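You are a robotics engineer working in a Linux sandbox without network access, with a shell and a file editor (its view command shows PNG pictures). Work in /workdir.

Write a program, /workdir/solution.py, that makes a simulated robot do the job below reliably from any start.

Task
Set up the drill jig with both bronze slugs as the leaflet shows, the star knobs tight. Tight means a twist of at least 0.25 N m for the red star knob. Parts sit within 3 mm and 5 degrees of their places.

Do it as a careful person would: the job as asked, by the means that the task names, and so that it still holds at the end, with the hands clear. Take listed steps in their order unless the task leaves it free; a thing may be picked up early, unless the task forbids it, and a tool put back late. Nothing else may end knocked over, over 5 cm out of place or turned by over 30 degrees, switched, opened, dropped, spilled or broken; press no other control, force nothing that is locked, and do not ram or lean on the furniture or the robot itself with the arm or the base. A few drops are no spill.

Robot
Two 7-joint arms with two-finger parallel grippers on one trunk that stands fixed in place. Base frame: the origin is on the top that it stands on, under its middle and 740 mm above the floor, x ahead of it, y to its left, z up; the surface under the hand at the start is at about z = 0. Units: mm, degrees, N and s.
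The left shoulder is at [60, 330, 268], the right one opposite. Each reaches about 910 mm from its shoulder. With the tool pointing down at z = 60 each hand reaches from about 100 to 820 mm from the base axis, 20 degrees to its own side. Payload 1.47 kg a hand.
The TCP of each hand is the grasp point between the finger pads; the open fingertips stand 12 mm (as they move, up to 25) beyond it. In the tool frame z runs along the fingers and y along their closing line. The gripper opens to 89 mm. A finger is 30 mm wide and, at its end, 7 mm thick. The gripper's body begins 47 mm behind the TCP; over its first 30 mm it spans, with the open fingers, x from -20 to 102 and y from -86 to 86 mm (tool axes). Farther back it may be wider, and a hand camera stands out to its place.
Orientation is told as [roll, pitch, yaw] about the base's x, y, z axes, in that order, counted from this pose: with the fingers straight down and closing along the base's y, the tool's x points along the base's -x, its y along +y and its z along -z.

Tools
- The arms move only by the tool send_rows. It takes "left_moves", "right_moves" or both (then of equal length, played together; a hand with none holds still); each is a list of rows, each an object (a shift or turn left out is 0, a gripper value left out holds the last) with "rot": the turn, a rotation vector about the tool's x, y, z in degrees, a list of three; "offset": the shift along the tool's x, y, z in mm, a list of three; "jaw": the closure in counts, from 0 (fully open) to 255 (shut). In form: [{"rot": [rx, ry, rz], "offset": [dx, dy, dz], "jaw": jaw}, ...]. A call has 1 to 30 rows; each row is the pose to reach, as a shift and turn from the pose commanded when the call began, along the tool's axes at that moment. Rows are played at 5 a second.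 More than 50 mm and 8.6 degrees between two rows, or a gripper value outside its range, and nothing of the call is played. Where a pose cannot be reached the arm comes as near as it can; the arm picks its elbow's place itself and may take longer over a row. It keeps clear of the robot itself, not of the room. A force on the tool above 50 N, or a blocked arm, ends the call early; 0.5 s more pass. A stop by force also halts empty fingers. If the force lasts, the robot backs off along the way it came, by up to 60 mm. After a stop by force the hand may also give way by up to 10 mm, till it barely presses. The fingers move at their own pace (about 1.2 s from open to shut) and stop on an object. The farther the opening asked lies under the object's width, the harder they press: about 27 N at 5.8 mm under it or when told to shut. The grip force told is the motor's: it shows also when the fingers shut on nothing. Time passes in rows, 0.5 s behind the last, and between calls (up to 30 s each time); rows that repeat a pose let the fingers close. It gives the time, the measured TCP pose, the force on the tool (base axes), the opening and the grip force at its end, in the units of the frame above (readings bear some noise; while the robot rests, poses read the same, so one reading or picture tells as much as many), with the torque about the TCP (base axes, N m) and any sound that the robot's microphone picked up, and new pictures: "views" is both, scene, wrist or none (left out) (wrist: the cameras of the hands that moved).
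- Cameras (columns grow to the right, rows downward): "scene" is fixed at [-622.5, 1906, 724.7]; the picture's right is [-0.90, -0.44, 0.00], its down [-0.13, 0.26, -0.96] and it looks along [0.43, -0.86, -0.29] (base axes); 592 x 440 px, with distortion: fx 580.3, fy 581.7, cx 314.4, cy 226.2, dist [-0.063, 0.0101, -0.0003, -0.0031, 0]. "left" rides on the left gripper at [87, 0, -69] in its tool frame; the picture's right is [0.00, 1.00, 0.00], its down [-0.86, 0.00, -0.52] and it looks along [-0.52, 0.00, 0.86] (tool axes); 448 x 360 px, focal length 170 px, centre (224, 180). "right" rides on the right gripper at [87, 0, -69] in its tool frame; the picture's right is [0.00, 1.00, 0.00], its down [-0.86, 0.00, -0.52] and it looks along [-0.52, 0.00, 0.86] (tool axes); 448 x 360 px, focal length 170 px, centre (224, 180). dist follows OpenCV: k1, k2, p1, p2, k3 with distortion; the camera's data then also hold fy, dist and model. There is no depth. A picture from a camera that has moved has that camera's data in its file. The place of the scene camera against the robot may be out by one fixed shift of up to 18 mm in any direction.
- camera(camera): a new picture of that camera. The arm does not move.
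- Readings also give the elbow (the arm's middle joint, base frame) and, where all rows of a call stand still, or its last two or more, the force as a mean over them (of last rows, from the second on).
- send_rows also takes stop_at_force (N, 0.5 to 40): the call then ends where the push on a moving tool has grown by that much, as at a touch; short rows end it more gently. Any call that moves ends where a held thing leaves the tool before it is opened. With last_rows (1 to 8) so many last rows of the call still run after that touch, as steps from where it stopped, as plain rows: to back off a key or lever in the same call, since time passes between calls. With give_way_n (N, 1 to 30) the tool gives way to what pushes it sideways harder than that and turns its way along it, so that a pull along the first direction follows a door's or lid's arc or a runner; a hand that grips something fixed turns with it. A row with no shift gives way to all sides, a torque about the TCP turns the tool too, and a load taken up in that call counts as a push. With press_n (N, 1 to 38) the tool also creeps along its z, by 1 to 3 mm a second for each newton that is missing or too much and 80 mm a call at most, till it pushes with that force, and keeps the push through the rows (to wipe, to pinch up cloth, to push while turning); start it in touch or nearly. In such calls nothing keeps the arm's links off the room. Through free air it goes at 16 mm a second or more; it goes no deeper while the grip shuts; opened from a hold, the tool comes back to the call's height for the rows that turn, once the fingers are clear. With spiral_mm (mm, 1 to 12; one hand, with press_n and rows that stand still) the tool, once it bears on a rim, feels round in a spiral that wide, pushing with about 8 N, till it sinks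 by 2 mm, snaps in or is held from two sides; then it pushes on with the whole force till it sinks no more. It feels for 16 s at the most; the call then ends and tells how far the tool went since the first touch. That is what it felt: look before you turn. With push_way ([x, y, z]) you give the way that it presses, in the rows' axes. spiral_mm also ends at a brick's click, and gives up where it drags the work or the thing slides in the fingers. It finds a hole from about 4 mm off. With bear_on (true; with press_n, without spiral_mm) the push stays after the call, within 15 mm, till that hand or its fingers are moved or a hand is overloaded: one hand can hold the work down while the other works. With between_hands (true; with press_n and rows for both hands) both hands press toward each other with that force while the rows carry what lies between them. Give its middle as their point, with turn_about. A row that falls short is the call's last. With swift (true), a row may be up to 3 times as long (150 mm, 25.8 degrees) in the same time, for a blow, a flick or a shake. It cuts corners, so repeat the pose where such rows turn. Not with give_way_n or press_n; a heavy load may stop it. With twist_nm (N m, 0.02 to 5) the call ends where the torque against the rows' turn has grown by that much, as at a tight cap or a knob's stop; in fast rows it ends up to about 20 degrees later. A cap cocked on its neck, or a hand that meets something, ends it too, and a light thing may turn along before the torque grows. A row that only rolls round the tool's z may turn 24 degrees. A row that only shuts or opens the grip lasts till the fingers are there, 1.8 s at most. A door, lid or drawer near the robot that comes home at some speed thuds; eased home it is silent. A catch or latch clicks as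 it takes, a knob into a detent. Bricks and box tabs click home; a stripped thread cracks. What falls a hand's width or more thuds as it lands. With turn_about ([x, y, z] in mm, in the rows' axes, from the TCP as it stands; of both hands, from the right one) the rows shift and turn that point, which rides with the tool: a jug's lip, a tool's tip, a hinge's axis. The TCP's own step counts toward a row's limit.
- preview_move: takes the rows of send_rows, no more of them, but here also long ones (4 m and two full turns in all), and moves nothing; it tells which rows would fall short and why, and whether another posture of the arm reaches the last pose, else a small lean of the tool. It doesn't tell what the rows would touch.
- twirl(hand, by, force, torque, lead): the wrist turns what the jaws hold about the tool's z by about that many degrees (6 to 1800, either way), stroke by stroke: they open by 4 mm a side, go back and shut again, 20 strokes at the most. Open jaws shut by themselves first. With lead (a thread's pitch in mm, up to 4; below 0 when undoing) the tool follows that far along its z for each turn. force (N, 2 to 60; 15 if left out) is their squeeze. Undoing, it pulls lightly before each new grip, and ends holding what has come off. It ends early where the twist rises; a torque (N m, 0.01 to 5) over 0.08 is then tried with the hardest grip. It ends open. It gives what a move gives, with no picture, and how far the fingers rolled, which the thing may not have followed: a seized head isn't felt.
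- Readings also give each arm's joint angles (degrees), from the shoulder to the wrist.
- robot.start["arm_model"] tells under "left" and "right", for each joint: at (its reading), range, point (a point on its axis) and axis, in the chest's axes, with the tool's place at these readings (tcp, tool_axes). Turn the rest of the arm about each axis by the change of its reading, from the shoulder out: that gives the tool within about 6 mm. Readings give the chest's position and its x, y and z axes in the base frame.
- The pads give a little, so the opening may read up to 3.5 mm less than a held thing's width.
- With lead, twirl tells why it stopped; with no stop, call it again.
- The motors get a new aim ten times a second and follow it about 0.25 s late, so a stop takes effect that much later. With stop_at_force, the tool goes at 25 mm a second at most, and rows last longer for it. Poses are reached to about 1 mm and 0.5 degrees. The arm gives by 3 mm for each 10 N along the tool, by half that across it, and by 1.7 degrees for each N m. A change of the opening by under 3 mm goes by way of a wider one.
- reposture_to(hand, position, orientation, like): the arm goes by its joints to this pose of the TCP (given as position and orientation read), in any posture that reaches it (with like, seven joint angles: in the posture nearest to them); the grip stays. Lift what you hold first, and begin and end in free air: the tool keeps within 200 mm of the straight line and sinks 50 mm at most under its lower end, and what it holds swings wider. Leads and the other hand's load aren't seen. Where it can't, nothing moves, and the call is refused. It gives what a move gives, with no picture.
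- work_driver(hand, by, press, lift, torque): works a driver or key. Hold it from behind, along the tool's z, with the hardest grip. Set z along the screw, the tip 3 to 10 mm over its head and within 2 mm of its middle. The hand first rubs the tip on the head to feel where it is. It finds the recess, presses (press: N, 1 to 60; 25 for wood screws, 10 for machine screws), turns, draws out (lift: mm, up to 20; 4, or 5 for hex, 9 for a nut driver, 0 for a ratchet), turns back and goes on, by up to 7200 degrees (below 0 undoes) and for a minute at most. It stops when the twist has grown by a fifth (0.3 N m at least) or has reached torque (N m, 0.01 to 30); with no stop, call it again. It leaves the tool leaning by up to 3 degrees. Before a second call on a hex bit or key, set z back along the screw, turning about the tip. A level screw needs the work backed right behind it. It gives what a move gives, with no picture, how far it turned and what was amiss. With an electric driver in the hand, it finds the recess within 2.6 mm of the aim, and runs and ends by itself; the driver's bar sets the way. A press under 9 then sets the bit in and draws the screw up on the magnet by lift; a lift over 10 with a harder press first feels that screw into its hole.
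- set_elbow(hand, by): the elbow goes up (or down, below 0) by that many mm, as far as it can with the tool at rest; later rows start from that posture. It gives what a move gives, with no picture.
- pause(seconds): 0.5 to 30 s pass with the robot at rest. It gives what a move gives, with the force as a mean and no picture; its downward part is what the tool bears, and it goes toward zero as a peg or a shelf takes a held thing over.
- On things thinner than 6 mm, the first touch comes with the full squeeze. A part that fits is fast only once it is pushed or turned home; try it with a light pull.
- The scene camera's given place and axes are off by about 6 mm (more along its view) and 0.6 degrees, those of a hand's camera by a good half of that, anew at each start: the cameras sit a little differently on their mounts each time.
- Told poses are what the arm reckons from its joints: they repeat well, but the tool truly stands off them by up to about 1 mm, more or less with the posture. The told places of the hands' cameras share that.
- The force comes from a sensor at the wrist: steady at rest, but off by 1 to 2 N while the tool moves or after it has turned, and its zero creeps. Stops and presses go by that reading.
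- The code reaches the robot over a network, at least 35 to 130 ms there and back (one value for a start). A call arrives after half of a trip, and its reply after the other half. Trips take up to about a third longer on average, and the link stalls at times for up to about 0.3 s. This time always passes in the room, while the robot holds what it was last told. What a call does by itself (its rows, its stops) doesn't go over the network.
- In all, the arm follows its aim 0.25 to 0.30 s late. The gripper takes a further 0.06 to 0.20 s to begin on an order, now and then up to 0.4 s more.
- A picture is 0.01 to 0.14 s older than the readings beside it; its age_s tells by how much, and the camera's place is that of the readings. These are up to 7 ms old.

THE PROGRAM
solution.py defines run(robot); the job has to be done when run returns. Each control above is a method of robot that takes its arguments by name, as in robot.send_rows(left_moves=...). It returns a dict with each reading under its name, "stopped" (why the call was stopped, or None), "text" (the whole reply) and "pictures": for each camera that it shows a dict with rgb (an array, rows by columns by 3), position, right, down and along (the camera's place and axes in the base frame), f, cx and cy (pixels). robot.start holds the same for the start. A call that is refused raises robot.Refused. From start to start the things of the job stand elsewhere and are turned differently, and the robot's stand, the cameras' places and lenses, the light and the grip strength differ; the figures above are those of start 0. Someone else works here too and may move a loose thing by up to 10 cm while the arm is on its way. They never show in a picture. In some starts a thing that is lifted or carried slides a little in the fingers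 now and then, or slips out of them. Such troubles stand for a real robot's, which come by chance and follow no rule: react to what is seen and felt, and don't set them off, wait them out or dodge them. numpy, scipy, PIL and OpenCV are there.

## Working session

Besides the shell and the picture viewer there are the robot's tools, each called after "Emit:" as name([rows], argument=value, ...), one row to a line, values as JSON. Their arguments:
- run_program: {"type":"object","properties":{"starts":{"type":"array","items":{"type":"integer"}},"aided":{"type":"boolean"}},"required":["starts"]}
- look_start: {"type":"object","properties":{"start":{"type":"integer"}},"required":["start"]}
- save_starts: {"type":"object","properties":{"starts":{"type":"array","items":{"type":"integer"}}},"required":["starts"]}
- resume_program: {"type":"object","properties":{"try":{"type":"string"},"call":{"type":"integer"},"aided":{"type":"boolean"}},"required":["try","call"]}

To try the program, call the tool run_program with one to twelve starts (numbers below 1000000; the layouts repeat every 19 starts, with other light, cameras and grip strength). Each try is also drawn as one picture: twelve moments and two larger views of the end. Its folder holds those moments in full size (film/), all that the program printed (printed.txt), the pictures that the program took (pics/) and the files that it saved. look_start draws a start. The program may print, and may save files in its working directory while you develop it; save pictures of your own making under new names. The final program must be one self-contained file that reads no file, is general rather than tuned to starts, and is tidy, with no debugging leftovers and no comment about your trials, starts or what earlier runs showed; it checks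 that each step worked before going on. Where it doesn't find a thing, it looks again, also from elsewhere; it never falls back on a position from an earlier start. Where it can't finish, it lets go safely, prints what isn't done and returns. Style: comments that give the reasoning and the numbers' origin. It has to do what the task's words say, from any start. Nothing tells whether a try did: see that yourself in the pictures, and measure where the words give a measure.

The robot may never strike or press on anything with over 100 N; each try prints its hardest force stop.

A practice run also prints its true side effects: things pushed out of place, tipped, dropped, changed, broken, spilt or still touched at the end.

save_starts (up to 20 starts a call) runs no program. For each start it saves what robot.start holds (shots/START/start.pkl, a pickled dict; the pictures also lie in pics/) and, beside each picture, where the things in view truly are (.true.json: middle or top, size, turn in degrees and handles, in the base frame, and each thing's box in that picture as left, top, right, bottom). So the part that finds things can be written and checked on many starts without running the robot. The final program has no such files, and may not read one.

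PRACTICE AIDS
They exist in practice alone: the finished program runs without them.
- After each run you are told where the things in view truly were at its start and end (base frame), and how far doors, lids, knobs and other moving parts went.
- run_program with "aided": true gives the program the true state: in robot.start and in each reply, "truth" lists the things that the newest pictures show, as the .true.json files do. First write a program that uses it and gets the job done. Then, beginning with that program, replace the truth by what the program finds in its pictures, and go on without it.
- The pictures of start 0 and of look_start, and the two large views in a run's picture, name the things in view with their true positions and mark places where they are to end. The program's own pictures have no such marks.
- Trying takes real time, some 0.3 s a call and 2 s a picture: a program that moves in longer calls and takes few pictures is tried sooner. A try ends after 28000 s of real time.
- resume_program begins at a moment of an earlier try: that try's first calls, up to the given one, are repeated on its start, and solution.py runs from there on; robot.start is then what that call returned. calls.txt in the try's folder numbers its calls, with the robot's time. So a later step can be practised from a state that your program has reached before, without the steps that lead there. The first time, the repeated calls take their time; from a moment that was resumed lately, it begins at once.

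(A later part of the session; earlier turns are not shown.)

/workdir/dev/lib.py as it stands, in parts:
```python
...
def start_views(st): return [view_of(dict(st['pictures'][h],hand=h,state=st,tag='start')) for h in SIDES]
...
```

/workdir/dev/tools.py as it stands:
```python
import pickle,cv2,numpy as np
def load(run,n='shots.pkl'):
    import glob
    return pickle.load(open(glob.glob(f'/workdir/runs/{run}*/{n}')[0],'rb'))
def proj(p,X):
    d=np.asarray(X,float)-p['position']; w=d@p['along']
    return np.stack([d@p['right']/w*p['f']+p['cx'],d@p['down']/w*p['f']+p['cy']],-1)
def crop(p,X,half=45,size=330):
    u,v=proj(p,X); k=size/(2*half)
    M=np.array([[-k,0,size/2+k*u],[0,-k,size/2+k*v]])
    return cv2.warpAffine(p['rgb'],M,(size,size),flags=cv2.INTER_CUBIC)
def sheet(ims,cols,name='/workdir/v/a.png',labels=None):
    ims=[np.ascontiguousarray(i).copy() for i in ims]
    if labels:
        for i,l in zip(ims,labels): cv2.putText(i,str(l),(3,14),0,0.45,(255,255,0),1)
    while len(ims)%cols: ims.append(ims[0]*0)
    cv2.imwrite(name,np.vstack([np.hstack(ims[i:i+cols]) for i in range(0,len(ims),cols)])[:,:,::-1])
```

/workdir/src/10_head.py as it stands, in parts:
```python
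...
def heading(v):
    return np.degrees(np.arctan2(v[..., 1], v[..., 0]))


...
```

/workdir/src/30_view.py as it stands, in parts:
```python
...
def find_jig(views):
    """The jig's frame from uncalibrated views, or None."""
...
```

```bash
cd /workdir && sed -n '/^def run/,$p' dev/collect.py; cat > dev/t_jig.py <<'E'
exec(open('/workdir/dev/lib.py').read())
for n in range(19):
    st=pickle.load(open(f'/workdir/shots/{n}/start.pkl','rb')); t=time.time()
    j=find_jig(start_views(st))
    print(n,None if j is None else (j.p.round(),round(heading(j.R[:,0]),1)),np.round(st['left_position']),np.round(st['right_position']),f'{time.time()-t:.1f}')
print(st.keys())
E
OMP_NUM_THREADS=1 python3 dev/t_jig.py
```

```text
def run(robot):
    a=A(robot); a.verbose=False; t0=time.time()
    B=np.array([t for t in robot.start['truth'] if t['name']=='jig base'][0]['centre']); B[2]=0
    def rad(h,p): return np.linalg.norm(np.array(p[:2])-SH[h])
    def hop(h,p,o):
        p0,R=a.cmd[h]
        if p0[2]<199: a.go(h,[p0[0],p0[1],200])
        try: repose(a,h,[p[0],p[1],max(200,p[2])],o)
        except robot.Refused as e: print('refused',h,np.round(p),str(e)[:90]); return False
        return p[2]>=200 or a.go(h,p,hold=1)
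    def phi(h,p): return a.cyl(h,np.array(p,float),R0)[0]
    hop('left',*PARK['left'])
    for h in ('right','left'):
        if h=='left': hop('right',*PARK['right'])
        if rad(h,B)<650:
            hop(h,B+[0,0,200],[0,0,45+phi(h,B)])
            for k,ps in enumerate((45,135,225,315)):
                a.travel(h,B+[0,0,170 if k%2 else 130],[0,0,ps+phi(h,B)]); a.pic(h,'cal')
        for xr,yaw,sg in ((-170,90,1),(40,-90,-1)):
            first=True
            for yr in np.arange(-420,421,105)[::sg]:
                p=B+[xr,yr+sg*30,150]
                if min(SH,key=lambda g:rad(g,p))!=h: continue
                d=p[:2]-SH[h]; p[:2]=SH[h]+d*max(1,260/np.linalg.norm(d))
                if first: first=not hop(h,p,[0,0,yaw])
                else: a.travel(h,p,[0,0,yaw])
                a.pic(h,'survey')
    things=[t for t in a.known() if t['name'].split()[-1] in ('ring','slug','pillar','leaf','guide','washer','knob')]
    def arm(p):
        c=[h for h in SH if 215<rad(h,p)<700]
        return min(c,key=lambda h:abs(rad(h,p)-420)) if c else None
    for h in ('left','right'):
        if h=='right': hop('left',*PARK['left'])
        for i,t in enumerate(sorted([t for t in things if arm(t['centre'])==h],key=lambda t:t['centre'][1])):
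            c=np.array(t['centre']); z=130 if (abs(c[0]-B[0])<120 and abs(c[1]-B[1])<130) else 112
            for k,ps in enumerate((135,225) if i%2 else (225,135)):
                o=[0,0,ps+phi(h,c)]
                if k==0 and not hop(h,[c[0],c[1],z],o): break
                if k: a.travel(h,[c[0],c[1],z],o)
                a.pic(h,('close',t))
    print('done',round(time.time()-t0),len(a.shots),len(things),[t['centre'] for t in things if not arm(t['centre'])])
    a.save()
0 (array([410.,  29.,   0.]), np.float64(-0.3)) [399. 235. 337.] [386. -63. 301.] 0.0
1 (array([408.,  32.,   0.]), np.float64(-0.0)) [362. 289. 350.] [384. -77. 343.] 0.0
2 (array([406., -19.,   0.]), np.float64(0.3)) [369. 133. 312.] [ 344. -187.  333.] 0.0
3 (array([413., -71.,   0.]), np.float64(-0.1)) [369. 133. 356.] [ 387. -253.  352.] 0.0
4 (array([356., -22.,   0.]), np.float64(0.1)) [452. 100. 253.] [ 391. -248.  275.] 0.0
5 (array([404.,  26.,   0.]), np.float64(-0.6)) [360. 153. 316.] [382. -88. 334.] 0.0
6 (array([406.,  30.,   0.]), np.float64(-0.5)) [368. 280. 325.] [ 374. -116.  330.] 0.0
7 (array([408.,  28.,   0.]), np.float64(0.0)) [292. 655. 271.] [ 447. -122.  274.] 0.0
8 (array([352., -75.,   0.]), np.float64(0.1)) [390.  31. 322.] [ 362. -382.  349.] 0.0
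9 (array([407.,  29.,   0.]), np.float64(0.1)) [419. 344. 300.] [384. -74. 347.] 0.0
10 (array([409.,  34.,   0.]), np.float64(0.3)) [368. 281. 343.] [ 379. -100.  348.] 0.0
11 (array([409., -71.,   0.]), np.float64(-0.2)) [371. 126. 350.] [ 345. -184.  343.] 0.0
12 (array([358.,  79.,   0.]), np.float64(-0.2)) [422. 310. 266.] [389. -42. 309.] 0.0
13 (array([407.,  31.,   0.]), np.float64(-0.1)) [381.  92. 311.] [ 392. -247.  325.] 0.0
14 (array([413., -16.,   0.]), np.float64(-0.0)) [433. 163. 289.] [ 374. -118.  340.] 0.0
15 (array([ 418., -372.,    0.]), np.float64(0.1)) [462. -18. 294.] [  68. -730.  328.] 0.0
16 (array([414., -70.,   0.]), np.float64(0.1)) [356. 162. 334.] [ 367. -137.  356.] 0.0
17 (array([404.,  29.,   0.]), np.float64(0.3)) [363. 147. 341.] [ 411. -212.  316.] 0.0
18 (array([402.,  30.,   0.]), np.float64(-0.2)) [427. 179. 273.] [ 365. -143.  328.] 0.0
dict_keys(['stopped', 'text', 'time_s', 'left_position', 'left_orientation', 'left_force', 'left_torque', 'left_gripper_width', 'left_gripper_force', 'left_joint angles', 'left_elbow', 'right_position', 'right_orientation', 'right_force', 'right_torque', 'right_gripper_width', 'right_gripper_force', 'right_joint angles', 'right_elbow', 'chest position', 'chest axes', 'pictures', 'arm_model'])
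```

```bash
cd /workdir && ls runs; cat runs/*/printed.txt | grep -oiE "(stop[a-z]*[ :=]+[^;|]{10,110})" | sed -E 's/[0-9.]+/#/g' | sort | uniq -c | sort -rn | head -20; grep -h "twirl" runs/*/printed.txt | head -12 | cut -c1-400
```

```text
002_start1
003_start0
004_start0
005_start0
005_start10
006_start10
007_start10
008_start20
008_start21
008_start22
008_start23
008_start24
008_start25
008_start26
008_start27
008_start28
009_start30
009_start31
009_start32
009_start33
009_start34
009_start35
009_start36
009_start37
     11 stops so far: #, the hardest at # N']
      1 stops so far: #, the hardest at # N', 'stopped in row # (right hand): the force on the tool passed its limit at # 
      1 stopped in row # (right hand): the force on the tool passed its limit at # N (the readings are from after the stop)
      1 stopped in row # (right hand): it sank and bears again, or is held from two sides
twirl t 223.3 [418.3, -20.3, 121.3] [0.6, 0.3, 59.7] F [-0.2, 0.0, 0.1] T [0.0, -0.02, 0.0] w 54.8 0.1 ['left_mean force: [-0.07, 0.37, -0.31]', 'right_mean force: [-0.19, -0.08, 0.09]', 'fingers rolled: 1020.0', 'strokes: 7']
twirl t 287.4 [418.2, -19.7, 118.6] [-0.6, 0.2, 69.4] F [-0.3, 0.2, 0.4] T [-0.04, -0.03, 0.0] w 54.8 0.0 ['left_mean force: [-0.06, 0.71, -0.23]', 'right_mean force: [-0.16, 0.24, 0.32]', 'fingers rolled: 890.0', 'strokes: 6']
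twirl t 352.9 [418.4, -20.5, 116.5] [-0.1, 0.3, 69.6] F [-0.3, 0.2, 0.1] T [-0.03, -0.04, -0.01] w 54.5 0.0 ['left_mean force: [-0.01, 0.64, 0.09]', 'right_mean force: [-0.14, 0.13, 0.06]', 'fingers rolled: 900.0', 'strokes: 6']
twirl t 378.3 [418.8, -20.2, 116.5] [0.3, -0.3, 173.5] F [-0.1, 0.1, 0.3] T [-0.01, -0.02, 0.0] w 54.1 0.1 ['left_mean force: [-0.05, 0.62, -0.04]', 'right_mean force: [-0.12, 0.13, 0.34]', 'fingers rolled: 108.0', 'strokes: 3']
```

```bash
cd /workdir && cat runs/006_start10/printed.txt runs/007_start10/printed.txt | cut -c1-330 | tail -50; tail -5 runs/007_start10/calls.txt; ls runs/007_start10 runs/007_start10/pics | head -20
```

```text
go [375.5 -20.5  73.6] t 39.8 [375.0, -20.4, 73.9] [0.0, -0.1, -180.0] F [0.0, 0.1, -0.1] T [-0.02, 0.01, 0.0] w 0.0 22.2 
go [375.5 -20.5  49.6] t 42.2 [375.6, -20.7, 49.4] [0.0, -0.1, 180.0] F [-0.5, -0.1, -0.1] T [0.01, -0.07, 0.0] w 0.0 22.1 
tips at 25.765052398721423
===== slug
repose 1.6 s err [-0.1 -0.7  0.1] [  5. -28.   0. 148.  -0.  60.   5.] [-0. -0. -0.  0.  0.  0. -0.]
go [ 376.6 -305.4   50.6] t 54.6 [376.5, -305.2, 50.4] [-0.1, -0.1, 179.9] F [-0.9, 0.2, 0.3] T [0.01, -0.01, 0.0] w 29.7 27.7 ['left_mean force: [-0.42, 0.02, -0.28]', 'right_mean force: [-1.17, 0.46, 0.73]']
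repose 2.4 s err [ 0.4 -1.2  0. ] [ 44.  -3.   0. 126.  -0.  58.  44.] [-3. -0.  3.  0.  0.  0. -0.]
go [375.5 -20.5  90.6] t 60.9 [375.0, -19.9, 90.4] [0.0, -0.1, 179.9] F [-0.3, -0.2, -2.6] T [0.03, -0.05, 0.0] w 29.7 27.9 
go [375.5 -20.5  66.6] t 63.2 [375.0, -20.6, 66.1] [0.0, -0.1, 179.9] F [0.2, 0.3, -1.8] T [-0.05, 0.04, 0.0] w 29.7 28.2 
tips at 41.46825226865341
===== leaf
repose 3.1 s err [0.6 0.4 0.5] [ 27. -15.   0. 137.  -0.  58. 162.] [-2.  0.  2. -0.  1.  0. -0.]
go [ 401.6 -158.4   34.7] t 76.3 [401.1, -158.7, 35.4] [-0.2, 0.1, 45.1] F [0.2, -0.7, -0.3] T [0.06, -0.12, -0.04] w 28.1 28.2 ['left_mean force: [-0.35, 0.48, -0.18]', 'right_mean force: [-0.14, -0.68, 0.34]']
repose 3.2 s err [-0.2  0.2  0. ] [ 41.   2.   0. 119.  -0.  59.  41.] [-4. -0.  4. -0. -0.  0.  0.]
go [414.5 -20.5 126.7] t 82.5 [414.5, -20.6, 126.8] [0.1, -0.2, 179.7] F [0.6, -0.1, -3.0] T [0.02, 0.1, 0.0] w 28.1 28.4 
END [414.5 -20.5  86.7] t 85.8 [414.4, -20.4, 93.1] [0.1, -0.2, 179.7] F [-0.5, -0.2, -2.0] T [0.04, -0.06, 0.0] w 28.1 27.9 
tips at 68.36774424948337
END [414.4 -20.4  93.1] t 87.0 [414.5, -19.9, 92.7] [0.1, 0.2, 179.6] F [-4.6, -2.9, 6.1] T [-0.03, -0.22, -0.07] w 28.1 27.5 ['left_mean force: [-0.33, 0.29, 0.03]', 'right_mean force: [-4.17, -2.61, 5.27]']
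press: tips at 67.96774424948339
END [414.5 -19.9  92.7] t 99.0 [413.4, -20.2, 89.5] [-0.1, 0.8, -179.5] F [-1.0, -0.5, -1.3] T [-0.06, -0.01, -0.03] w 28.1 27.7 ['left_mean force: [-0.34, 0.24, 0.02]', 'right_mean force: [-1.22, -1.24, 6.15]', 'the right tool went since the first touch: [-1.1, -0.1, -3.5]', 'stopped in row 3 (right hand): it sank and bears aga
spiral: tips at 64.76774424948337
===== guide
repose 1.9 s err [-0.6  0.6  0.2] [ 26.   4.   0. 116.  -0.  59.  26.] [ 2. -0. -2.  0.  0.  0. -0.]
go [ 496.6 -121.4   45.9] t 111.5 [497.2, -121.4, 46.2] [0.0, 0.0, -179.9] F [0.3, -0.3, 0.3] T [0.09, 0.0, 0.01] w 22.1 27.7 ['left_mean force: [-0.29, 0.31, -0.14]', 'right_mean force: [0.18, -0.46, 0.13]']
repose 1.2 s err [-0.9  0.2  0.4] [ 44.  -3.   0. 126.  -0.  58.  44.] [-9. -0.  9.  0.  1.  0. -1.]
go [375.5 -20.5 123.9] t 115.7 [375.8, -20.4, 124.1] [0.0, 0.0, -179.9] F [0.0, 0.2, 0.1] T [-0.03, -0.01, 0.0] w 22.1 28.3 
go [375.5 -20.5  99.9] t 117.9 [375.7, -20.5, 99.9] [0.0, 0.0, -179.9] F [-0.2, 0.1, -0.3] T [0.0, -0.02, 0.01] w 22.1 27.8 
tips at 74.97637566535482
===== washer
repose 1.5 s err [ 0.2 -0.2  0. ] [ 43. -40.   0. 156.  -0.  64.  43.] [-2. -0.  2.  0.  1. -0. -1.]
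go [ 254.6 -145.4   39.9] t 129.5 [254.5, -145.6, 39.8] [-0.1, 0.0, 180.0] F [-0.4, 0.2, 0.4] T [-0.04, -0.04, 0.0] w 24.1 28.0 ['left_mean force: [-0.17, 0.12, -0.22]', 'right_mean force: [-0.38, 0.2, 0.39]']
repose 1.8 s err [0.5 0.3 0.7] [ 41.   2.   0. 119.  -0.  59.  41.] [-2. -0.  2.  0. -0. -0.  0.]
go [417.5 -20.5 126.4] t 134.3 [417.6, -20.8, 127.0] [-0.1, 0.1, 179.9] F [-0.4, 0.1, 0.0] T [-0.01, -0.06, 0.0] w 23.8 28.0 
END [417.5 -20.5  97.4] t 137.2 [418.0, -20.3, 99.5] [0.0, 0.1, 180.0] F [-0.4, 0.4, 0.7] T [-0.09, -0.03, -0.01] w 23.8 27.7 
tips at 74.62187912901607
===== knob
repose 2.0 s err [0.1 0.1 0.1] [  8. -60.   0. 165.  -0.  75.   8.] [-0. -0.  0.  0.  0.  0.  0.]
go [ 255.6 -304.4   44.2] t 150.1 [255.3, -304.3, 44.4] [0.0, 0.0, 180.0] F [-0.5, -0.1, 0.3] T [0.0, -0.08, 0.0] w 37.0 28.7 ['left_mean force: [-0.21, 0.13, -0.16]', 'right_mean force: [-0.45, -0.07, 0.04]']
repose 2.5 s err [0.1 0.1 0.4] [ 41.   2.   0. 119.  -0.  59.  41.] [ 3. -0. -3.  0.  0. -0. -0.]
go [417.5 -20.5 146.2] t 155.6 [417.4, -20.8, 146.0] [-0.1, 0.1, -179.9] F [0.0, 0.0, -0.5] T [0.0, -0.01, 0.0] w 37.0 27.7 
END [417.5 -20.5 122.2] t 158.0 [417.7, -20.1, 124.8] [-0.1, 0.1, -179.9] F [0.0, -0.2, 0.5] T [0.0, 0.0, 0.0] w 37.0 28.0 
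tips at 100.58136013499785
twirl t 223.3 [418.3, -20.3, 121.3] [0.6, 0.3, 59.7] F [-0.2, 0.0, 0.1] T [0.0, -0.02, 0.0] w 54.8 0.1 ['left_mean force: [-0.07, 0.37, -0.31]', 'right_mean force: [-0.19, -0.08, 0.09]', 'fingers rolled: 1020.0', 'strokes: 7']
[{'name': 'red star knob', 'centre': [418.0, -20.0, 96.0], 'size': [37.0, 32.0, 23.0], 'yaw': -96.0, 'tilt': 0, 'foot_top_z': [85.0, 108.0]}]
twirl t 287.4 [418.2, -19.7, 118.6] [-0.6, 0.2, 69.4] F [-0.3, 0.2, 0.4] T [-0.04, -0.03, 0.0] w 54.8 0.0 ['left_mean force: [-0.06, 0.71, -0.23]', 'right_mean force: [-0.16, 0.24, 0.32]', 'fingers rolled: 890.0', 'strokes: 6']
[{'name': 'red star knob', 'centre': [418.0, -20.0, 93.0], 'size': [37.0, 32.0, 23.0], 'yaw': 92.0, 'tilt': 0, 'foot_top_z': [82.0, 105.0]}]
twirl t 352.9 [418.4, -20.5, 116.5] [-0.1, 0.3, 69.6] F [-0.3, 0.2, 0.1] T [-0.03, -0.04, -0.01] w 54.5 0.0 ['left_mean force: [-0.01, 0.64, 0.09]', 'right_mean force: [-0.14, 0.13, 0.06]', 'fingers rolled: 900.0', 'strokes: 6']
[{'name': 'red star knob', 'centre': [418.0, -20.0, 90.0], 'size': [37.0, 32.0, 23.0], 'yaw': -90.0, 'tilt': 0, 'foot_top_z': [79.0, 102.0]}]
twirl t 378.3 [418.8, -20.2, 116.5] [0.3, -0.3, 173.5] F [-0.1, 0.1, 0.3] T [-0.01, -0.02, 0.0] w 54.1 0.1 ['left_mean force: [-0.05, 0.62, -0.04]', 'right_mean force: [-0.12, 0.13, 0.34]', 'fingers rolled: 108.0', 'strokes: 3']
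[{'name': 'red star knob', 'centre': [418.0, -20.0, 90.0], 'size': [37.0, 32.0, 23.0], 'yaw': 143.0, 'tilt': 0, 'foot_top_z': [78.0, 101.0]}]
134 378.4 s camera
135 379.8 s send_rows
136 380.6 s send_rows
137 380.6 s camera
138 381.4 s send_rows
runs/007_start10:
calls.txt
film
film.png
log.pkl
pics
printed.txt
shots.pkl
solution.py

runs/007_start10/pics:
000_left.json
000_left.png
000_right.json
000_right.png
000_scene.json
000_scene.png
005_right.json
005_right.png
009_right.json
```

```bash
cd /workdir && python3 - <<'E'
import pickle,glob,collections
c=collections.Counter()
for f in glob.glob('runs/*/log.pkl'):
    L=pickle.load(open(f,'rb'))
    for e in L:
        r=[x for x in (e if isinstance(e,(tuple,list)) else [e]) if isinstance(x,dict) and 'stopped' in x]
        for x in r:
            if x['stopped']: c[x['stopped']]+=1; last=x
for k,v in c.most_common(): print(v,k)
print(last['text'][:1500]); print(type(L[0]), L[0] if len(str(L[0]))<300 else str(L[0])[:300])
E
```

```text
4 stopped in row 8 (right hand): the force on the tool changed by as much as was asked; the commanded pose now lies on the row's line, as far along as the tool got
1 stopped in row 14 (right hand): the force on the tool changed by as much as was asked; the commanded pose now lies on the row's line, as far along as the tool got
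1 stopped in row 3 (right hand): it sank and bears again, or is held from two sides; the commanded pose is now the measured one
1 stopped in row 10 (right hand): the force on the tool changed by as much as was asked; the commanded pose now lies on the row's line, as far along as the tool got
time_s: 40.2
left_position: [220.0, 640.0, 300.3]
left_orientation: [-0.1, 0.1, -180.0]
left_force: [-0.5, 0.3, -0.3]
left_torque: [-0.02, -0.09, 0.02]
left_gripper_width: 88.8
left_gripper_force: 0.1
left_joint angles: [-62.8, -25.5, 0.0, 129.6, 0.1, 75.8, -62.7]
left_elbow: [24.0, 260.0, 555.0]
right_position: [375.1, -20.3, 61.7]
right_orientation: [0.1, 0.0, 179.9]
right_force: [-0.4, 0.1, -0.1]
right_torque: [0.07, 0.06, -0.01]
right_gripper_width: 40.3
right_gripper_force: 28.0
right_joint angles: [46.4, 11.0, -1.9, 134.3, 0.5, 34.9, 44.2]
right_elbow: [135.0, -253.0, 546.0]
right joints allow a turn about the tool's z of: [140.0, -260.0]
chest position: [-0.1, -0.1, 268.2]
chest axes: [[1.0, 0.0, 0.0], [0.0, 1.0, 0.0], [0.0, 0.0, 1.0]]
stopped in row 8 (right hand): the force on the tool changed by as much as was asked; the commanded pose now lies on the row's line, as far along as the tool got
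<class 'list'> [{'stopped': None, 'text': "time_s: 1.3\nleft_position: [399.2, 234.9, 336.7]\nleft_orientation: [-0.1, -0.1, 0.0]\nleft_force: [0.1, 0.0, 0.1]\nleft_mean force: [0.0, 0.04, 0.04]\nleft_torque: [0.0, 0.01, 0.0]\nleft_gripper_width: 88.8\nleft_gripper_force: 0.2\nleft_joint angles: [82.9, -42.1, -46.
```

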